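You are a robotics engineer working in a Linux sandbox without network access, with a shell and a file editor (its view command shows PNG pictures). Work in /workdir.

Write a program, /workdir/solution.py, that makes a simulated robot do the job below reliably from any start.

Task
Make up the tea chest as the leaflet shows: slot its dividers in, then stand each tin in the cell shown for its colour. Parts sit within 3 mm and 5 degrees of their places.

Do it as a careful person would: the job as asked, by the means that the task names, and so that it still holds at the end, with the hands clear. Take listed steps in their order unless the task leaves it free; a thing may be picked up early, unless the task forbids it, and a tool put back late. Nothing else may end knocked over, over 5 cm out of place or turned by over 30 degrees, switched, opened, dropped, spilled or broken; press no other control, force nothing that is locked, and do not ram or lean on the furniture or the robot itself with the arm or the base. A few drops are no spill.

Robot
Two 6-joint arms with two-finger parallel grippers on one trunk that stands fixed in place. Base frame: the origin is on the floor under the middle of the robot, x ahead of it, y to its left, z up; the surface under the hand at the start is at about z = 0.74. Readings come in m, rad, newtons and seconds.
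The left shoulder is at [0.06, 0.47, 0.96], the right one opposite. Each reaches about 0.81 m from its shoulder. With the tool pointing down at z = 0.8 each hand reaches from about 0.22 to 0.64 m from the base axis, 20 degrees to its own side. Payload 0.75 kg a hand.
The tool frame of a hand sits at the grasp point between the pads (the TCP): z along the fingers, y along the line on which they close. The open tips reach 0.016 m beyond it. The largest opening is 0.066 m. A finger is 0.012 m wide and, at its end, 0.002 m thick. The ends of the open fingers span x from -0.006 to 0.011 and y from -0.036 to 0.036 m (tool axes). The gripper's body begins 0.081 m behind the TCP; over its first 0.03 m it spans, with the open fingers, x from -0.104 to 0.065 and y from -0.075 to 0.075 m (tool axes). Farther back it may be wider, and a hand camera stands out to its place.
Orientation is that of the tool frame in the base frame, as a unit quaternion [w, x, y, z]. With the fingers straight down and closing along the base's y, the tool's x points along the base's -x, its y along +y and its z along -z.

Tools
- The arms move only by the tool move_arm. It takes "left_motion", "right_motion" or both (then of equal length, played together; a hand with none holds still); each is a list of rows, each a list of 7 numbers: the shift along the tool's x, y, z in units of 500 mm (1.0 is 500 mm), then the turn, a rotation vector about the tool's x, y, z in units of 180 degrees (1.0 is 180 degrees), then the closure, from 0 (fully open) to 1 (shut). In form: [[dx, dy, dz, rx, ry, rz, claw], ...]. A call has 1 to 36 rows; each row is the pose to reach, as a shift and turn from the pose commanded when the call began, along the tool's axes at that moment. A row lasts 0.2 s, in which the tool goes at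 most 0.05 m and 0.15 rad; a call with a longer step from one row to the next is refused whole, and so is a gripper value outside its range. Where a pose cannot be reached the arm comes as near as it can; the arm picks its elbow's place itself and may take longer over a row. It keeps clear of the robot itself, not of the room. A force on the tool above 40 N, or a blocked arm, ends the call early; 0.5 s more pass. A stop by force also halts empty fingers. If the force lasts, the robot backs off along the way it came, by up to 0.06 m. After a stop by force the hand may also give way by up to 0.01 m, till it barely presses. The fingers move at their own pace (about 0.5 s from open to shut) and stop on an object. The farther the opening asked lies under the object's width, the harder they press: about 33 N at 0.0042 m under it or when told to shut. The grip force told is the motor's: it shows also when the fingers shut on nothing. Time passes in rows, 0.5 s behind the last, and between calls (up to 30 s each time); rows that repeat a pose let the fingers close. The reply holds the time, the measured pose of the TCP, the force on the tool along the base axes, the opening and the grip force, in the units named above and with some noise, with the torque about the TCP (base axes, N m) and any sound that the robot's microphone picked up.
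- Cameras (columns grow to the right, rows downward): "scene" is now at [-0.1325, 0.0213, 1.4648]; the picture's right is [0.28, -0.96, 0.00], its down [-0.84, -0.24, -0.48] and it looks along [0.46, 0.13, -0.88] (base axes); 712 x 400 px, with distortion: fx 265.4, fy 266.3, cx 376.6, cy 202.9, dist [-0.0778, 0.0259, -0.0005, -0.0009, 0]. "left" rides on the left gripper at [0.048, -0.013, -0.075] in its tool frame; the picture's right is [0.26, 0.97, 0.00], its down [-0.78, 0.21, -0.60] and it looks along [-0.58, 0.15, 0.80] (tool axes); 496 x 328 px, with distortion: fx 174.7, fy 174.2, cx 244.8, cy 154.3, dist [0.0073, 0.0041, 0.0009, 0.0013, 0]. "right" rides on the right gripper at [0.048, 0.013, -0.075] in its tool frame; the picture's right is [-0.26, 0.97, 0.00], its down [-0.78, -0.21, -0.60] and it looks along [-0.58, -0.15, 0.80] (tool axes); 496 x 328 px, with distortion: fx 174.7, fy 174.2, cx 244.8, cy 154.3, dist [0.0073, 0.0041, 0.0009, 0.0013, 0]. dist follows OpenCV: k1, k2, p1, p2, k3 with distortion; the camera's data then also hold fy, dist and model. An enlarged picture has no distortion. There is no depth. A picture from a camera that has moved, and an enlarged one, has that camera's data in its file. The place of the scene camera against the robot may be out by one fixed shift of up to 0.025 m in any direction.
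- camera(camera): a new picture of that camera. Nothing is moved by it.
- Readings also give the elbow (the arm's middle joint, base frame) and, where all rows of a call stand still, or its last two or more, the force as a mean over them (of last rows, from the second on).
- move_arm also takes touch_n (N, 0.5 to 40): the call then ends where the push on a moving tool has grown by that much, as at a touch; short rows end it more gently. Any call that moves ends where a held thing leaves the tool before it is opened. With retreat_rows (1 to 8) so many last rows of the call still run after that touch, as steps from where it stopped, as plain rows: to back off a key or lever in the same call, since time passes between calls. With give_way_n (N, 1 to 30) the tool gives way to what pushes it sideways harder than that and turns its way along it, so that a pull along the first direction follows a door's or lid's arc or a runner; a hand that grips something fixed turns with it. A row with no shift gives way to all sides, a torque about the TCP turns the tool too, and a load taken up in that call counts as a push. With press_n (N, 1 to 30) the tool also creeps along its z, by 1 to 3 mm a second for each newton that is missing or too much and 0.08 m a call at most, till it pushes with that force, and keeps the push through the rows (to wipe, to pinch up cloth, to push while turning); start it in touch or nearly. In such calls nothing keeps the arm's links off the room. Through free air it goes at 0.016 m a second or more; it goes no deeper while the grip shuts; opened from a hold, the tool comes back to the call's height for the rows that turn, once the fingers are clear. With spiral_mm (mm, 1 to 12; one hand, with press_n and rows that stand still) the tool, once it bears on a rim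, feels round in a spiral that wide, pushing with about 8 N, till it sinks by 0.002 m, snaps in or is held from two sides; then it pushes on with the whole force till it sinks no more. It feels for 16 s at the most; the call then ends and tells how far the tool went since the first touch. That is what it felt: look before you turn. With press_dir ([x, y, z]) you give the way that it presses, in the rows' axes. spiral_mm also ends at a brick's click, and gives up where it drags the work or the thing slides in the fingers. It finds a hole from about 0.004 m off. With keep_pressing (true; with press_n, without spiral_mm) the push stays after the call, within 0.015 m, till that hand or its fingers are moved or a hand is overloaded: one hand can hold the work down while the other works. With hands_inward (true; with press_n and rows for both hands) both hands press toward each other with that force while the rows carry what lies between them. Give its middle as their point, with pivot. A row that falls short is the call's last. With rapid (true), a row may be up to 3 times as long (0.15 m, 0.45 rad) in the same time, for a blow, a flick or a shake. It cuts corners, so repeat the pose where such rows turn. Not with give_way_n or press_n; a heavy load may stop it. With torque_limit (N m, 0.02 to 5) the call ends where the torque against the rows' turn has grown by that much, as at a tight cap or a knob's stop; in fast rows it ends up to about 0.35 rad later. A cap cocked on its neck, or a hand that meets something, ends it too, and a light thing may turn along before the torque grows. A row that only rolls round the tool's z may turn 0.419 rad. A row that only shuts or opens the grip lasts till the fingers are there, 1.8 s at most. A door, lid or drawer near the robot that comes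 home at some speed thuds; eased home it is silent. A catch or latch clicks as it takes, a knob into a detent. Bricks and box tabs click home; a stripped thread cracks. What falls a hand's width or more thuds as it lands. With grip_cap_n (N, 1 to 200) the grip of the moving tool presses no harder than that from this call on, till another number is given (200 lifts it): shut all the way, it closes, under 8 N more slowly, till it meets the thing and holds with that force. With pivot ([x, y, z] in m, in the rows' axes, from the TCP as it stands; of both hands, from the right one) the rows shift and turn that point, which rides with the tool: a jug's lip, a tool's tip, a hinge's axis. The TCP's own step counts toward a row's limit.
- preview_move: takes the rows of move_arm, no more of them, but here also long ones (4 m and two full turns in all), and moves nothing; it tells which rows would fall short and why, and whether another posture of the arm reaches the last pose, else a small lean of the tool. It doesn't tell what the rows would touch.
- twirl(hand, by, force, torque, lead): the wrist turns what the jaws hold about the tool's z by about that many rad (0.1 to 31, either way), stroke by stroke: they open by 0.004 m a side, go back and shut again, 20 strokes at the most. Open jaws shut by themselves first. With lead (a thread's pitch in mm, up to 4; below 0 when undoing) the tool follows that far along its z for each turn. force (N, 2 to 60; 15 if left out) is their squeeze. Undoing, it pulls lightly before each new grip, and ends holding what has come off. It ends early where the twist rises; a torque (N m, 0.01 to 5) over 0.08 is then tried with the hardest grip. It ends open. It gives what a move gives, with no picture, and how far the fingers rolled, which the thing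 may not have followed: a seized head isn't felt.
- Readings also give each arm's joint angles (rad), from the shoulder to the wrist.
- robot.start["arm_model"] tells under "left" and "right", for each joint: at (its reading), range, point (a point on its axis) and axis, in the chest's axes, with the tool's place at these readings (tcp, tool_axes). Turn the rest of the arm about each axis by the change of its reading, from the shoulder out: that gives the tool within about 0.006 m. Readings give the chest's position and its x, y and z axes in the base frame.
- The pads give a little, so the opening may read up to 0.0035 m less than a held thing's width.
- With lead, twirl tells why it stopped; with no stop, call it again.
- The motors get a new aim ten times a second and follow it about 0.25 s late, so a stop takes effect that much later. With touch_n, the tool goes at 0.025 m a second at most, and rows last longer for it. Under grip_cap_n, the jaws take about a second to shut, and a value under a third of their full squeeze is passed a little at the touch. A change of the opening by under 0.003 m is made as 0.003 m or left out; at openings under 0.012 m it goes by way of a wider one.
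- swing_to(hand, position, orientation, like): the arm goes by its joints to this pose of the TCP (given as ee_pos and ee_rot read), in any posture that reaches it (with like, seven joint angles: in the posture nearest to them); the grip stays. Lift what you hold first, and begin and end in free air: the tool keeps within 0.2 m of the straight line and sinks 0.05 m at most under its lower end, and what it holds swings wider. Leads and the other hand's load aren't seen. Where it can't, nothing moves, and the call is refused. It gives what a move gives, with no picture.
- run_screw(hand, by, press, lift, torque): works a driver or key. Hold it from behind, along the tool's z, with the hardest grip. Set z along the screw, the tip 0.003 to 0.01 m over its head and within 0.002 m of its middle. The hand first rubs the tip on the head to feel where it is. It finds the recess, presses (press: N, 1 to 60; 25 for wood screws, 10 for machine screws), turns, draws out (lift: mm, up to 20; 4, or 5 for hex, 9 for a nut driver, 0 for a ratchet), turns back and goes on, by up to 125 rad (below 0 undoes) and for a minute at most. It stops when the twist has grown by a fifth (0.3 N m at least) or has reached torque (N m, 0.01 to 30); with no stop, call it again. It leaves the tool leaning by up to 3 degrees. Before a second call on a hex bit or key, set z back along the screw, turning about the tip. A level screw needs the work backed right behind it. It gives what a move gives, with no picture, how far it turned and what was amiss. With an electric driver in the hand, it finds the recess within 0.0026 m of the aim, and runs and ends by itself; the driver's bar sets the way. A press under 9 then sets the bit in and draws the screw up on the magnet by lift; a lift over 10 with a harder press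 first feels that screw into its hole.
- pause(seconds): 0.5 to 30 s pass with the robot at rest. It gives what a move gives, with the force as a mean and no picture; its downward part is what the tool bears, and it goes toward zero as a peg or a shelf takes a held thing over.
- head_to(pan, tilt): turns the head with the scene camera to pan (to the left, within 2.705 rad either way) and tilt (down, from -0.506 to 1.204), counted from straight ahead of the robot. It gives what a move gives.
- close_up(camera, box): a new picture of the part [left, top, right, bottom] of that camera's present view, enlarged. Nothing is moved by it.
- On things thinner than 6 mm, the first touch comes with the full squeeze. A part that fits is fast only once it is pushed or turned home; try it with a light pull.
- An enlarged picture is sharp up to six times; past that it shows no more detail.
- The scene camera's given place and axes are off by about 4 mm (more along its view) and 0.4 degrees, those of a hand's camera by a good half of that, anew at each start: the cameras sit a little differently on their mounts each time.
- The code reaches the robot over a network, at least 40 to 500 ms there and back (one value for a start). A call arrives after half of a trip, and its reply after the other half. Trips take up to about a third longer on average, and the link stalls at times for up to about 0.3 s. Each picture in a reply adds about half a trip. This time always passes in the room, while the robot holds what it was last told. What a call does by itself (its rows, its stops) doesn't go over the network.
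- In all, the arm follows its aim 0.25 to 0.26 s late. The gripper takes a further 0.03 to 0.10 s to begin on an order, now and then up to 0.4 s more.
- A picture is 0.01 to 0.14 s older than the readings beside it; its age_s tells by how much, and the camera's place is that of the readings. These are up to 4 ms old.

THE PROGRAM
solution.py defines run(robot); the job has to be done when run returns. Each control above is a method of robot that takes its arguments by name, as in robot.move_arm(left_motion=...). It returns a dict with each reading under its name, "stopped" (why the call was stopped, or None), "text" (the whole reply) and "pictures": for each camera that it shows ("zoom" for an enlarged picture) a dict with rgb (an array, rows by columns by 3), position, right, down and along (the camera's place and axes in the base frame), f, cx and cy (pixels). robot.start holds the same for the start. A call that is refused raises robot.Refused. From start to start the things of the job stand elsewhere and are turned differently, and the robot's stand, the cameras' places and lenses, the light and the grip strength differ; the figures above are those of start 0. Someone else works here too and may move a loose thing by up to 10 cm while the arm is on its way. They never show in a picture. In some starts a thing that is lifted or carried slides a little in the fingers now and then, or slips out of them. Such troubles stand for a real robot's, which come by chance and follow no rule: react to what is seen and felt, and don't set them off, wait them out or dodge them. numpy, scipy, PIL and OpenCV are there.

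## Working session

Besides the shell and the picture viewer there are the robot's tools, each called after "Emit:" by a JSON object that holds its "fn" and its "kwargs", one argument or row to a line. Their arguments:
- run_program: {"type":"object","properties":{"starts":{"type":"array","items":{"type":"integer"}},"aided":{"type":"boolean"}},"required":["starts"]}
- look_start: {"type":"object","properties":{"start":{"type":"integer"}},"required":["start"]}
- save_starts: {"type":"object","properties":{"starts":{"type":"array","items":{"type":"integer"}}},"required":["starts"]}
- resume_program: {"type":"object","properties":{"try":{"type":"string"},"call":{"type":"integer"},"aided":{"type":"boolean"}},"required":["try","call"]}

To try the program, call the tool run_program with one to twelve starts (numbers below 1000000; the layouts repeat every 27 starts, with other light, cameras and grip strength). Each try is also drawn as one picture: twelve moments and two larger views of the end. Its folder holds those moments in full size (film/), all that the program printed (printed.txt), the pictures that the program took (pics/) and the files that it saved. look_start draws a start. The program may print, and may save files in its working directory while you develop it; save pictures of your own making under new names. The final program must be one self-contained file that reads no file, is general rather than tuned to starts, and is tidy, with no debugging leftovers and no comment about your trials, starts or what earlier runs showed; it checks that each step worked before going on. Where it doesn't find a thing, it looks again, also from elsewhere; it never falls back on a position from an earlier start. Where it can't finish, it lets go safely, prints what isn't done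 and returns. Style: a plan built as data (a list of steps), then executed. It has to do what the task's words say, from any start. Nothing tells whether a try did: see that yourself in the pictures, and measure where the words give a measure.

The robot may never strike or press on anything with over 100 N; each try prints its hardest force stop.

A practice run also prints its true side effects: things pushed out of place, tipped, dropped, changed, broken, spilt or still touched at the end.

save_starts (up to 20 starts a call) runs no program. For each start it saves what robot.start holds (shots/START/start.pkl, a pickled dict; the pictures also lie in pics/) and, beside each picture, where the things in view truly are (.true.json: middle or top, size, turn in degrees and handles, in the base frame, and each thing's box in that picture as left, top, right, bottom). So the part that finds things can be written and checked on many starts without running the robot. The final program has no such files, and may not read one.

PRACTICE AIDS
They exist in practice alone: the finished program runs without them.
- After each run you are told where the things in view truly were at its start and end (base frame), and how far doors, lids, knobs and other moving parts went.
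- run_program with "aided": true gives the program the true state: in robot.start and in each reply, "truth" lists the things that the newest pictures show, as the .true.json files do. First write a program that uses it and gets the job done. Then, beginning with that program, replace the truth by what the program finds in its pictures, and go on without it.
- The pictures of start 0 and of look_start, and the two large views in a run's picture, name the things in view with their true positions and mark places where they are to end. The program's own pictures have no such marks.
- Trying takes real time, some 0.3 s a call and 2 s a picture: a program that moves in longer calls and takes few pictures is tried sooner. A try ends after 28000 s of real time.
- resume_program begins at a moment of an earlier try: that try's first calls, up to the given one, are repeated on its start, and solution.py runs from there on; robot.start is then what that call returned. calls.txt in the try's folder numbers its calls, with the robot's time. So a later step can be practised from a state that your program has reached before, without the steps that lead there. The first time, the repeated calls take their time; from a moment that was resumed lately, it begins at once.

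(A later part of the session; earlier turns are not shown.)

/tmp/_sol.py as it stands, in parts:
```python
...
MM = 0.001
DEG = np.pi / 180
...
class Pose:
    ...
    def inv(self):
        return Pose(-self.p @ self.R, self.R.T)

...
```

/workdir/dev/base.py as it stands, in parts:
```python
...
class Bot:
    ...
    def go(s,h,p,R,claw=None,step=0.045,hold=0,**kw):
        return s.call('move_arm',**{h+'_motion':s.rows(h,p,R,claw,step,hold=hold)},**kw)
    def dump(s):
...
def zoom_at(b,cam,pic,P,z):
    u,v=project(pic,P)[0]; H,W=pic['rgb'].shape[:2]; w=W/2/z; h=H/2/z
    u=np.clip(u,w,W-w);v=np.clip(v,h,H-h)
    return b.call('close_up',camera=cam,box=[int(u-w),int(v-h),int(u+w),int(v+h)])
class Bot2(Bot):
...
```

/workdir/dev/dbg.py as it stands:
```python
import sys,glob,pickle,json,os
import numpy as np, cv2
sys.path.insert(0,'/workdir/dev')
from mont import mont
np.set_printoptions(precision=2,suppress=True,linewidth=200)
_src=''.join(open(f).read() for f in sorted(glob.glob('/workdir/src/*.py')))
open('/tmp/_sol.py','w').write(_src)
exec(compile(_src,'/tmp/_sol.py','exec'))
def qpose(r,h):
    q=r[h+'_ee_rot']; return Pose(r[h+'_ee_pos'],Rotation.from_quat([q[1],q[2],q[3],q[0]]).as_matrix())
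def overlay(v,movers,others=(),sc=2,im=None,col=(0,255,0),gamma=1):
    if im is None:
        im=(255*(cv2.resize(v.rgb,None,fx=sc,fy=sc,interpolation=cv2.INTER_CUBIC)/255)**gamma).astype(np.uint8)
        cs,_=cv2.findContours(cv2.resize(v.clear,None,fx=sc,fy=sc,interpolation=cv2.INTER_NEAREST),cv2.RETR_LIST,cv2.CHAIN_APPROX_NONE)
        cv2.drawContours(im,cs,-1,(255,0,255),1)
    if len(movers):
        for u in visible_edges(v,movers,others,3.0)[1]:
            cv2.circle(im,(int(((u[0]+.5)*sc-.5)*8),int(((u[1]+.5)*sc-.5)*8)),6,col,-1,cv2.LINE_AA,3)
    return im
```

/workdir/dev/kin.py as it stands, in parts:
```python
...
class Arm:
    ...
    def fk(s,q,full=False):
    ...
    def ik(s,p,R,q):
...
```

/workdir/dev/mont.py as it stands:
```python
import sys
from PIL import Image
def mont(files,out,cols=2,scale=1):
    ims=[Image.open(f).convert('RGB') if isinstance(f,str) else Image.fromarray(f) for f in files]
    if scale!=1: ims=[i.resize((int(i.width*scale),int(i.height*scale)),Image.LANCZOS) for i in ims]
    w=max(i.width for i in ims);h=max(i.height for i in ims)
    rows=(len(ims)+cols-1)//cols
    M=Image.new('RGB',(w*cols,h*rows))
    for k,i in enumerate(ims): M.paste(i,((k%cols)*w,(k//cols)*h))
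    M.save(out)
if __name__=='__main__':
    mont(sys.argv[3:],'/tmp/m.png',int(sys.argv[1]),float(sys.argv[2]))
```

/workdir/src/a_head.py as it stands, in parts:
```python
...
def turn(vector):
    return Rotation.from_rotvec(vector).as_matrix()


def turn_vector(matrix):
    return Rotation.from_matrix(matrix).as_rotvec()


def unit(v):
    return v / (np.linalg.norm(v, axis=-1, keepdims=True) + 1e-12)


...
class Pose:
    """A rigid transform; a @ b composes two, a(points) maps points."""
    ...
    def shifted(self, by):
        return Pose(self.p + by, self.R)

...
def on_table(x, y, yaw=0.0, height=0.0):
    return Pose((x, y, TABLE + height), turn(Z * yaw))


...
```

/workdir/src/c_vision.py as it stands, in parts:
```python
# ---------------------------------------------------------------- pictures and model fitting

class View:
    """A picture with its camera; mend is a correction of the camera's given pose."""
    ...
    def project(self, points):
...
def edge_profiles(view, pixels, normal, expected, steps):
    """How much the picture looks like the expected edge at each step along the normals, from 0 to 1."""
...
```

View /tmp/m_008_start16.png

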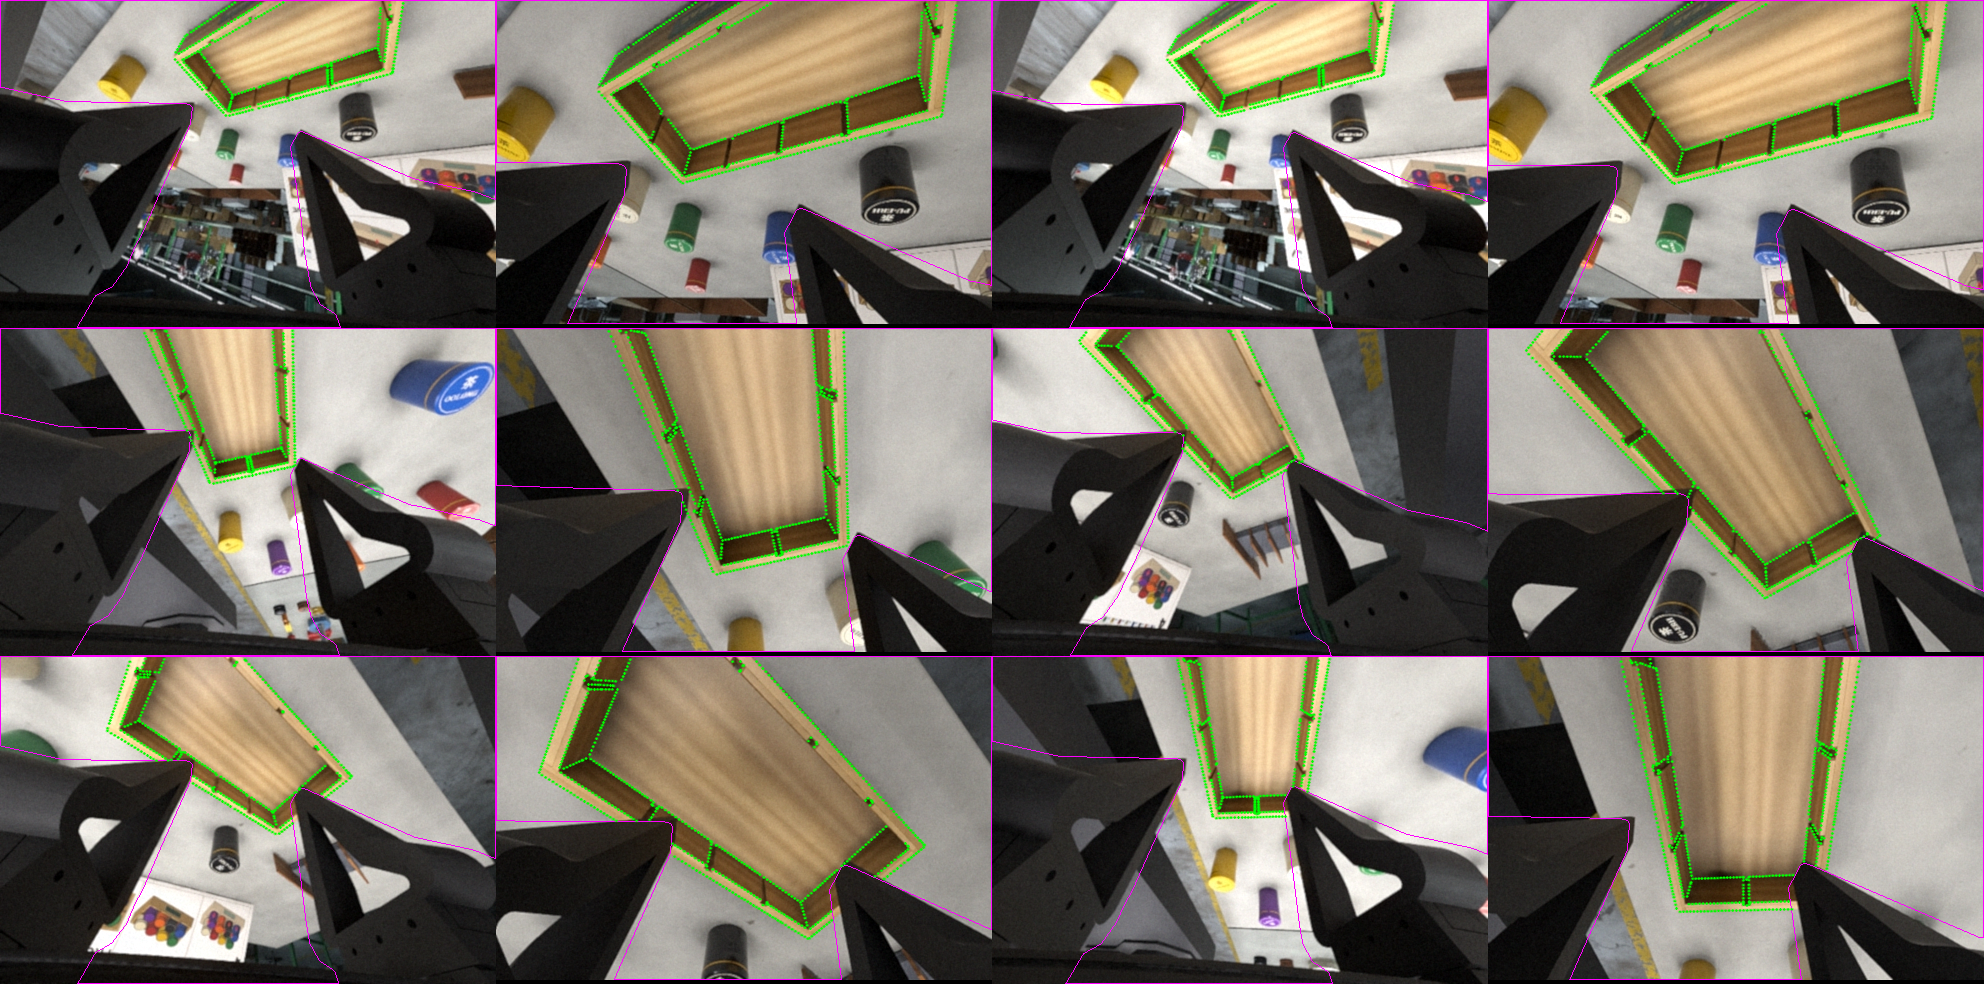

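```bash
cd /workdir; cat > /tmp/a.py <<'E'
import sys; sys.path.insert(0,'dev')
from dbg import *
from kin import Arm as KA
from scipy.optimize import least_squares
out=pickle.load(open('/tmp/cal.pkl','rb'))
for run,(am,cp,cR,res) in out.items():
    A=KA(am['left']); c=Pose(cp,cR)
    L=pickle.load(open(f'runs/{run}/log.pkl','rb')); Q=[]
    for n,kw,r in L:
        if n=='move_arm': last=r
        if n=='close_up': Q.append(np.array(last['left_joint angles'])[A.keep])
    mounts=[Pose(r[0],r[1]).inv()@Pose(r[2],r[3]) for r in res]
    M=Pose(np.mean([m.p for m in mounts],0),Rotation.from_matrix([m.R for m in mounts]).mean().as_matrix())
    print(run,'mount',M.p*1000,np.std([m.p for m in mounts],0)*1000, repr(np.round(M.R.T,4).tolist()))
    data=[]
    for r,q in zip(res,Q):
        cam=Pose(r[2],r[3]); tool=cam@M.inv(); q=A.ik(tool.p,tool.R,q)
        data.append((q,cam.inv()@Pose(r[4],r[5])))
    for name,use in [('joints',[0]),('joints+mount',[0,1]),('j+m+shift',[0,1,2]),('j+m+sag',[0,1,3]),('j+m+gain',[0,1,4]),('j+m+toolrot',[0,1,5])]:
        def f(x):
            o=[]
            ch=on_table(cp[0]+x[0]*MM,cp[1]+x[1]*MM,c.yaw+x[2]*DEG)
            dq=x[3:9]*DEG; mt=Pose(x[9:12]*MM,turn(x[12:15]*DEG))
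            for q,rel in data:
                _,_,J,Pp,Ax=A.fk(q,True)
                p,R=A.fk(q+dq+x[18:24]*DEG*(-J[2])*2+x[24:30]*DEG*(q-[.8,.5,1.5,0,1,0])); tool=Pose(p+x[15:18]*MM,R)@Pose((0,0,0),turn(x[30:33]*DEG))
                pred=tool@mt@M; obs=ch@rel.inv()
                o+=list(((obs@M.inv()).p-(pred@M.inv()).p)/MM/.2)+list(turn_vector(obs.R@pred.R.T)/DEG/.07)
            sd=np.r_[.4,.4,.3,[3]*6,[2.5 if 1 in use else 1e-3]*3,[.3 if 1 in use else 1e-3]*3,[5 if 2 in use else 1e-3]*3,[2 if 3 in use else 1e-3]*6,[2 if 4 in use else 1e-3]*6,[2 if 5 in use else 1e-3]*3]
            return np.r_[o,x/sd]
        s=least_squares(f,np.zeros(33),max_nfev=8); r=s.fun[:-33].reshape(-1,6)
        print(f'  {name:13s} rms mm {r[:,:3].std()*.2:.2f} deg {r[:,3:].std()*.07:.3f} dq',s.x[3:9],'m',s.x[9:15],np.r_[s.x[15:]][np.abs(s.x[15:])>.003])
E
python3 /tmp/a.py
```

```text
008_start15 mount [ 48.12 -12.38 -74.92] [0.42 0.4  0.22] [[0.255, 0.9669, 0.0], [-0.776, 0.2047, -0.5966], [-0.5769, 0.1521, 0.8025]]
  joints        rms mm 1.28 deg 0.097 dq [ 0.49 -0.38  0.69 -0.22 -1.61  8.09] m [ 0.  0. -0.  0.  0.  0.] []
  joints+mount  rms mm 0.26 deg 0.068 dq [ 0.65 -0.1   0.28 -0.29 -1.42  7.61] m [ 1.74  2.23 -0.56  0.1   0.04 -0.08] []
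  j+m+shift     rms mm 0.24 deg 0.066 dq [-0.52  0.08  0.17 -0.29 -1.49  7.54] m [ 1.78  2.23 -0.29  0.12  0.04 -0.08] [-8.96 -5.22  1.18]
  j+m+sag       rms mm 0.25 deg 0.067 dq [ 0.65 -0.94  1.33 -0.29 -1.54  7.63] m [ 1.85  2.27 -0.1   0.11  0.03 -0.08] [ 0.57 -1.11  0.31  1.05  0.01]
  j+m+gain      rms mm 0.24 deg 0.063 dq [ 0.66 -0.52  0.72 -0.29 -1.37  7.65] m [ 1.83  2.28  0.8   0.11  0.03 -0.08] [ 0.22  0.3  -0.15 -0.29 -0.32 -0.05]
  j+m+toolrot   rms mm 0.26 deg 0.068 dq [ 0.65 -0.11  0.28 -0.29 -1.42  5.29] m [ 1.74  2.24 -0.56  0.    0.   -0.05] [ 0.1   0.04 -2.35]
008_start16 mount [ 47.51 -12.97 -74.89] [0.45 0.27 0.41] [[0.2563, 0.9666, -0.0008], [-0.7759, 0.2053, -0.5965], [-0.5764, 0.1535, 0.8026]]
  joints        rms mm 1.75 deg 0.142 dq [ 0.57 -1.67  1.34  0.2  -1.28 -0.71] m [ 0. -0. -0.  0.  0. -0.] []
  joints+mount  rms mm 0.33 deg 0.101 dq [ 0.44 -0.   -0.25  0.22 -1.18 -0.43] m [ 2.51 -1.72 -6.72  0.02 -0.01  0.  ] []
  j+m+shift     rms mm 0.29 deg 0.101 dq [ 0.16  0.3  -0.64  0.23 -1.1  -0.42] m [ 2.51 -1.75 -7.13  0.02 -0.01  0.  ] [-5.19  3.17  0.26]
  j+m+sag       rms mm 0.33 deg 0.112 dq [ 0.44 -0.31  0.45  0.22 -1.29 -0.46] m [ 2.56 -1.73 -6.62  0.04 -0.01  0.  ] [ 0.11 -0.63  0.28 -0.19]
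  j+m+gain      rms mm 0.32 deg 0.102 dq [ 0.18 -0.77  0.42  0.25 -1.05 -0.36] m [ 2.42 -1.78 -3.75 -0.   -0.03  0.  ] [ 1.39  0.19 -0.2  -0.14 -0.31 -0.01]
  j+m+toolrot   rms mm 0.33 deg 0.101 dq [ 0.44 -0.   -0.25  0.22 -1.18 -0.3 ] m [ 2.51 -1.72 -6.72  0.   -0.    0.  ] [ 0.02 -0.01  0.13]
006_start2 mount [ 47.47 -12.88 -74.86] [0.6  0.61 0.15] [[0.2564, 0.9666, 0.0004], [-0.7759, 0.206, -0.5963], [-0.5764, 0.1526, 0.8028]]
  joints        rms mm 1.31 deg 0.155 dq [ 0.44  0.35 -0.56 -1.22  1.23 -0.49] m [-0.  0. -0. -0. -0.  0.] []
  joints+mount  rms mm 0.75 deg 0.110 dq [ 0.4   0.35 -0.37 -1.23  1.   -2.6 ] m [-1.54  1.97 -0.92 -0.13 -0.13  0.03] []
  j+m+shift     rms mm 0.74 deg 0.110 dq [ 0.75  0.07  0.24 -1.23  0.69 -2.47] m [-1.54  1.9  -0.65 -0.13 -0.13  0.02] [4.39 0.48 0.85]
  j+m+sag       rms mm 0.75 deg 0.112 dq [ 0.4   0.26  0.09 -1.23  1.1  -2.57] m [-1.56  1.95 -0.26 -0.13 -0.13  0.03] [ 0.04 -0.9  -1.    0.89]
  j+m+gain      rms mm 0.73 deg 0.113 dq [ 0.34  0.57 -0.41 -1.24  0.8  -2.57] m [-1.53  1.95 -2.45 -0.13 -0.15  0.03] [-0.37  0.21  0.52  2.23  0.44 -0.  ]
  j+m+toolrot   rms mm 0.75 deg 0.110 dq [ 0.4   0.35 -0.37 -1.23  1.   -1.81] m [-1.55  1.97 -0.91 -0.   -0.    0.02] [-0.12 -0.13  0.8 ]
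```

```bash
cd /workdir
cat > /tmp/a.py <<'E'
import sys; sys.path.insert(0,'dev')
from dbg import *
from kin import Arm as KA
for run in ['006_start2','008_start15','008_start16']:
    L=pickle.load(open(f'runs/{run}/log.pkl','rb'))
    st=L[0][2]; A=KA(st['arm_model']['left']); cmd=qpose(st,'left'); E=[];T=[];D=[];qp=None
    for n,kw,r in L[1:]:
        if n=='move_arm' and 'left_motion' in kw:
            row=np.array(kw['left_motion'][-1]); cmd=cmd@Pose(row[:3]*.5,turn(row[3:6]*np.pi))
            m=qpose(r,'left'); q=A.ik(m.p,m.R,np.array(r['left_joint angles'])[A.keep]); qc=A.ik(cmd.p,cmd.R,q)
            J=A.fk(q,True)[2]
            E.append(qc-q);T.append(J.T@np.r_[r['left_wrist_force'],r['left_torque']]); D.append(q-qp if qp is not None else q*0);qp=q
    E=np.array(E)[:-5];T=np.array(T)[:-5];D=np.array(D)[:-5]
    print(run)
    for j in range(6):
        k,b=np.polyfit(E[:,j],T[:,j],1)
        print(' J',j+1,f'kp {k:.1f} zero {-b/k*1000:.1f} res {np.std(T[:,j]-k*E[:,j]-b):.2f}','plus',np.percentile(E[D[:,j]>.003,j],[10,50,90])*1000,'minus',np.percentile(E[D[:,j]<-.003,j],[10,50,90])*1000)
E
python3 /tmp/a.py
cat > /tmp/f.py <<'E'
import sys; sys.path.insert(0,'dev')
from dbg import *
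from scipy.optimize import least_squares
MOUNT={'left':Pose((.048,-.013,-.075)),'right':Pose((.048,.013,-.075))}
data=[];ms={'left':[],'right':[]}
for s in range(17):
    d=pickle.load(open(f'shots/{s}/start.pkl','rb'))
    for h in('left','right'):
        v=View(d['pictures'][h]); m=qpose(d,h).inv()@v.pose; ms[h].append(m); data.append([(s,h),v,d[h+'_opening']])
for h in ms:
    MOUNT[h]=Pose(np.mean([m.p for m in ms[h]],0),Rotation.from_matrix([m.R for m in ms[h]]).mean().as_matrix())
    print(h,MOUNT[h].p*1000,np.std([m.p for m in ms[h]],0)*1000,np.round(MOUNT[h].R.T,4).tolist(),np.round(turn_vector(MOUNT[h].R),5).tolist())
for run,s in[('009_start14',14),('007_start2',2)]:
    for n,kw,r in pickle.load(open(f'runs/{run}/log.pkl','rb')):
        if n=='move_arm': last=r
        if n=='camera' and 'left' in r['pictures'] and last['left_opening']>.02: data.append([(s,'left'),View(r['pictures']['left']),last['left_opening']])
keys=sorted({d[0] for d in data})
def model(g,op):
    tx0,tx1,ty0,ty1,bx0,bx1,by0,by1=g*MM
    P=[];D=[];S=[]
    for side in(-1,1):
        f=lambda x,y,z:np.array([x,side*(op/2+y),z]); mid=f(0,.006,-.002)
        for a,b,n in[(f(tx1,ty1,.016),f(bx1,by1,-.02),14),(f(tx0,ty0,.016),f(bx0,by0,-.02),14),(f(tx0,ty0,.016),f(tx1,ty0,.016),3)]:
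            u=(np.arange(n)+1)/(n+1);P.append(a+u[:,None]*(b-a));D.append(np.tile(unit(b-a),(n,1)));S.append(np.tile(mid,(n,1)))
    return np.vstack(P),np.vstack(D),np.vstack(S)
x=np.r_[-5,5,0,2,-18,16,2,14,np.zeros(3*len(keys))]
def place(d,x):
    k=keys.index(d[0]); d[1].pose=MOUNT[d[0][1]].shifted(x[8+3*k:11+3*k]*MM)
for rng in(12,9,6,4,3,3):
    obs=[]
    for d in data:
        place(d,x);v=d[1];P,D,S=model(x[:8],d[2]);u=v.project(P);t=unit(v.project(P+MM*D)-u);n=np.c_[-t[:,1],t[:,0]]
        n*=np.sign(((u-v.project(S))*n).sum(1))[:,None]
        st=np.arange(-rng,rng+.1,.5);s,pl=edge_profiles(v,u,n,np.ones((len(u),3)),st)
        b=s.argmax(1);i=np.arange(len(u));obs.append((u+n*pl[i,b][:,None],n,(s[i,b]>.75)*1.))
    def f(x):
        o=[]
        for d,(t,n,w) in zip(data,obs):
            place(d,x);o.append(((d[1].project(model(x[:8],d[2])[0])-t)*n).sum(1)*w)
        return np.r_[np.concatenate(o),x[8:]/2.5*.3,(x[:8]-[-5,5,0,2,-18,16,2,14])/3*.3]
    r=least_squares(f,x,loss='soft_l1',f_scale=.3,max_nfev=4);x=r.x
    print(rng,x[:8],np.median(np.abs(r.fun[r.fun!=0])))
sh=x[8:].reshape(-1,3);print(sh.mean(0),sh.std(0));print({k:sh[i] for i,k in enumerate(keys) if k[0] in(2,15,16)})
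ims=[]
for d in data[-12::2]:
    place(d,x);im=overlay(d[1],[],sc=2,gamma=.6)
    for u in d[1].project(model(x[:8],d[2])[0]): cv2.circle(im,(int(u[0]*2+.5),int(u[1]*2+.5)),1,(0,255,0),-1)
    ims.append(im[140:480,200:820])
mont(ims,'/tmp/m.png',3)
E
time python3 /tmp/f.py
```

```text
006_start2
 J 1 kp -27.6 zero -0.4 res 0.27 plus [4.99 5.64 6.67] minus [-6.43 -5.05 -1.46]
 J 2 kp 18.8 zero -21.6 res 0.65 plus [-1.19  2.83  4.33] minus [-23.47 -21.3  -15.85]
 J 3 kp -163.7 zero 4.9 res 1.02 plus [ 5.66 10.74 18.2 ] minus [-7.59 -3.25  4.43]
 J 4 kp 2.2 zero -4.7 res 0.11 plus [-1.31  1.18  5.24] minus [-5.37 -3.44  0.07]
 J 5 kp 3.3 zero -7.6 res 1.04 plus [-10.33  -3.61  -0.16] minus [-11.73  -4.68  -0.49]
 J 6 kp -8.7 zero 0.5 res 0.03 plus [2.26 4.71 7.16] minus [-8.29 -4.85 -1.63]
008_start15
 J 1 kp -21.9 zero 4.3 res 0.27 plus [2.17 4.39 6.08] minus [-6.04 -4.25 -3.5 ]
 J 2 kp 20.9 zero -18.4 res 0.41 plus [ 6.    9.   11.84] minus [-19.3  -14.82 -11.31]
 J 3 kp -191.0 zero -0.1 res 0.88 plus [6.01 8.55 9.4 ] minus [-13.65 -10.28  -2.56]
 J 4 kp 8.2 zero 1.1 res 0.17 plus [ 1.72  4.63 10.59] minus [-2.56  2.13  4.44]
 J 5 kp 140.9 zero -0.9 res 1.11 plus [-2.51  1.91  5.05] minus [-6.47 -3.89 -1.1 ]
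 J 6 kp -7.3 zero -0.7 res 0.04 plus [0.99 5.61 7.87] minus [-11.54  -7.01  -1.27]
008_start16
 J 1 kp -30.9 zero 4.1 res 0.31 plus [0.42 4.22 7.73] minus [-5.11 -4.41 -3.87]
 J 2 kp 14.4 zero -31.7 res 0.45 plus [3.07 5.72 9.2 ] minus [-20.94 -18.57 -11.2 ]
 J 3 kp -220.7 zero 2.2 res 0.83 plus [ 7.61  8.96 13.2 ] minus [-12.17  -5.62   3.98]
 J 4 kp 3.5 zero -5.0 res 0.11 plus [-2.09  2.64  5.42] minus [-3.71 -0.55  8.06]
 J 5 kp 146.9 zero -3.3 res 1.28 plus [-4.53 -0.96  3.84] minus [-10.17  -5.72  -2.52]
 J 6 kp -8.0 zero 0.9 res 0.04 plus [-0.87  8.59 10.1 ] minus [-11.58  -6.42   0.42]
left [ 47.79 -12.68 -74.83] [0.54 0.6  0.16] [[0.2568, 0.9665, 0.0001], [-0.7756, 0.2062, -0.5966], [-0.5766, 0.1532, 0.8025]] [-0.54377, -0.41822, 1.26341]
right [ 47.57  12.66 -74.58] [0.43 0.46 0.16] [[-0.2559, 0.9667, -0.0002], [-0.7757, -0.2054, -0.5967], [-0.5769, -0.1526, 0.8024]] [-0.44843, -0.58231, 1.75917]
12 [ -3.89   8.43   1.19   2.81 -16.39  17.6    4.96  14.35] 2.48201500373458
9 [ -3.92   7.78   0.87   2.63 -16.49  16.55   4.74  14.08] 1.218234107082012
6 [ -2.1    7.94   0.11   2.82 -15.52  15.86   4.15  14.46] 0.6307994568913285
4 [ -1.83   8.05   0.22   2.93 -15.41  16.44   4.13  14.78] 0.42780794204015543
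3 [ -1.67   7.83   0.15   2.94 -15.13  16.06   3.96  15.07] 0.27536161987431956
3 [ -1.54   7.95   0.16   3.12 -14.88  16.14   3.88  15.39] 0.26934248163549956
[-0.28  0.29 -0.05] [1.28 1.2  0.45]
{(2, 'left'): array([-2.23,  1.97,  0.56]), (2, 'right'): array([-0.97,  0.67, -0.18]), (15, 'left'): array([1.52, 1.87, 0.19]), (15, 'right'): array([0.09, 2.86, 0.34]), (16, 'left'): array([ 0.44, -0.66, -0.38]), (16, 'right'): array([1.61, 1.75, 1.  ])}
real	0m12.661s
user	0m13.490s
sys	0m0.268s
```

View /tmp/m.png

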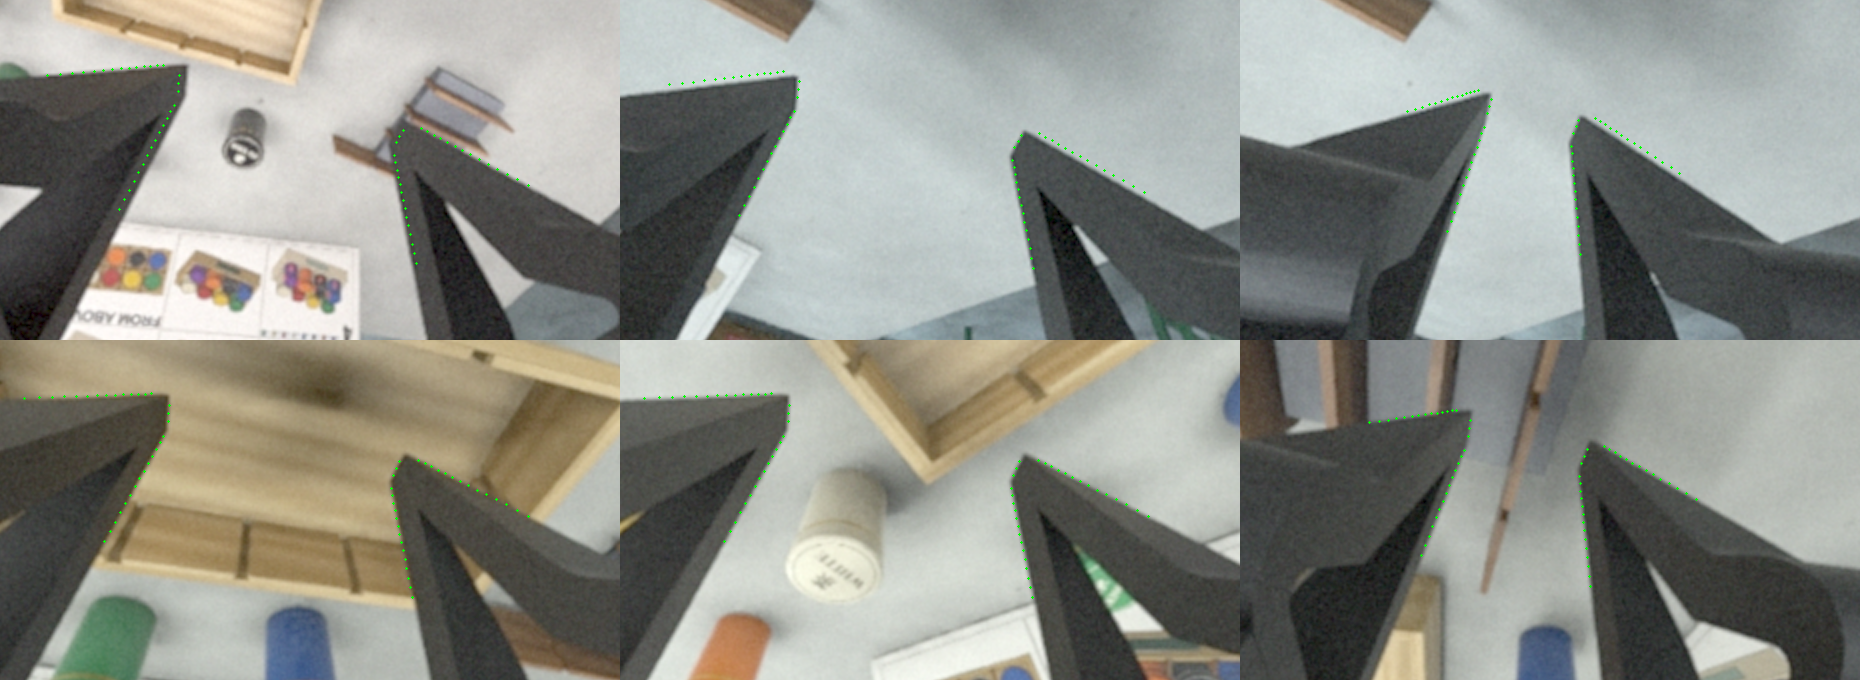

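```bash
cd /workdir && ls -la . src dev runs
```

```text
.:
total 40
drwxr-xr-x  8 agent agent 4096 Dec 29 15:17 .
drwxr-xr-x 22 root  root  4096 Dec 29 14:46 ..
drwxr-xr-x  2 agent agent 4096 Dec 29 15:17 dev
drwxr-xr-x  2 agent agent 4096 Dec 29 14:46 pics
drwxr-xr-x 10 agent agent 4096 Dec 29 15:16 runs
drwxr-xr-x 19 agent agent 4096 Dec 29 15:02 shots
-rw-r--r--  1 agent agent 2842 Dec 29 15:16 solution.py
drwxr-xr-x  2 agent agent 4096 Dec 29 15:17 src
drwxr-xr-x  3 agent agent 4096 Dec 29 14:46 start0

dev:
total 56
drwxr-xr-x 2 agent agent 4096 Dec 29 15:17 .
drwxr-xr-x 8 agent agent 4096 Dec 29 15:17 ..
-rw-r--r-- 1 agent agent 2207 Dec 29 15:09 base.py
-rw-r--r-- 1 agent agent 1024 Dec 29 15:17 dbg.py
-rw-r--r-- 1 agent agent  954 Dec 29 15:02 e1.py
-rw-r--r-- 1 agent agent 1016 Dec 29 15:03 e2.py
-rw-r--r-- 1 agent agent 1245 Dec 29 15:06 e3.py
-rw-r--r-- 1 agent agent 1881 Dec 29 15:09 e4.py
-rw-r--r-- 1 agent agent 1582 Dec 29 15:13 e5.py
-rw-r--r-- 1 agent agent  635 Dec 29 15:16 e6.py
-rw-r--r-- 1 agent agent 5057 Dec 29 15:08 fit0.py
-rw-r--r-- 1 agent agent 1227 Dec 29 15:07 kin.py
-rw-r--r-- 1 agent agent  582 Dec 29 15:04 mont.py

runs:
total 40
drwxr-xr-x 10 agent agent 4096 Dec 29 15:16 .
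drwxr-xr-x  8 agent agent 4096 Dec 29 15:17 ..
drwxr-xr-x  3 agent agent 4096 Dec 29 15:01 002_start1
drwxr-xr-x  4 agent agent 4096 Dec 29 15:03 004_start2
drwxr-xr-x  4 agent agent 4096 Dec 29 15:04 005_start2
drwxr-xr-x  4 agent agent 4096 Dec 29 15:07 006_start2
drwxr-xr-x  4 agent agent 4096 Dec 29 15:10 007_start2
drwxr-xr-x  4 agent agent 4096 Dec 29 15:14 008_start15
drwxr-xr-x  4 agent agent 4096 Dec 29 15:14 008_start16
drwxr-xr-x  4 agent agent 4096 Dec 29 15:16 009_start14

src:
total 32
drwxr-xr-x 2 agent agent  4096 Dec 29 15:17 .
drwxr-xr-x 8 agent agent  4096 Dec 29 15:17 ..
-rw-r--r-- 1 agent agent  3139 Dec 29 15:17 a_head.py
-rw-r--r-- 1 agent agent  7073 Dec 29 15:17 b_shapes.py
-rw-r--r-- 1 agent agent 11103 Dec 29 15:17 c_vision.py
```

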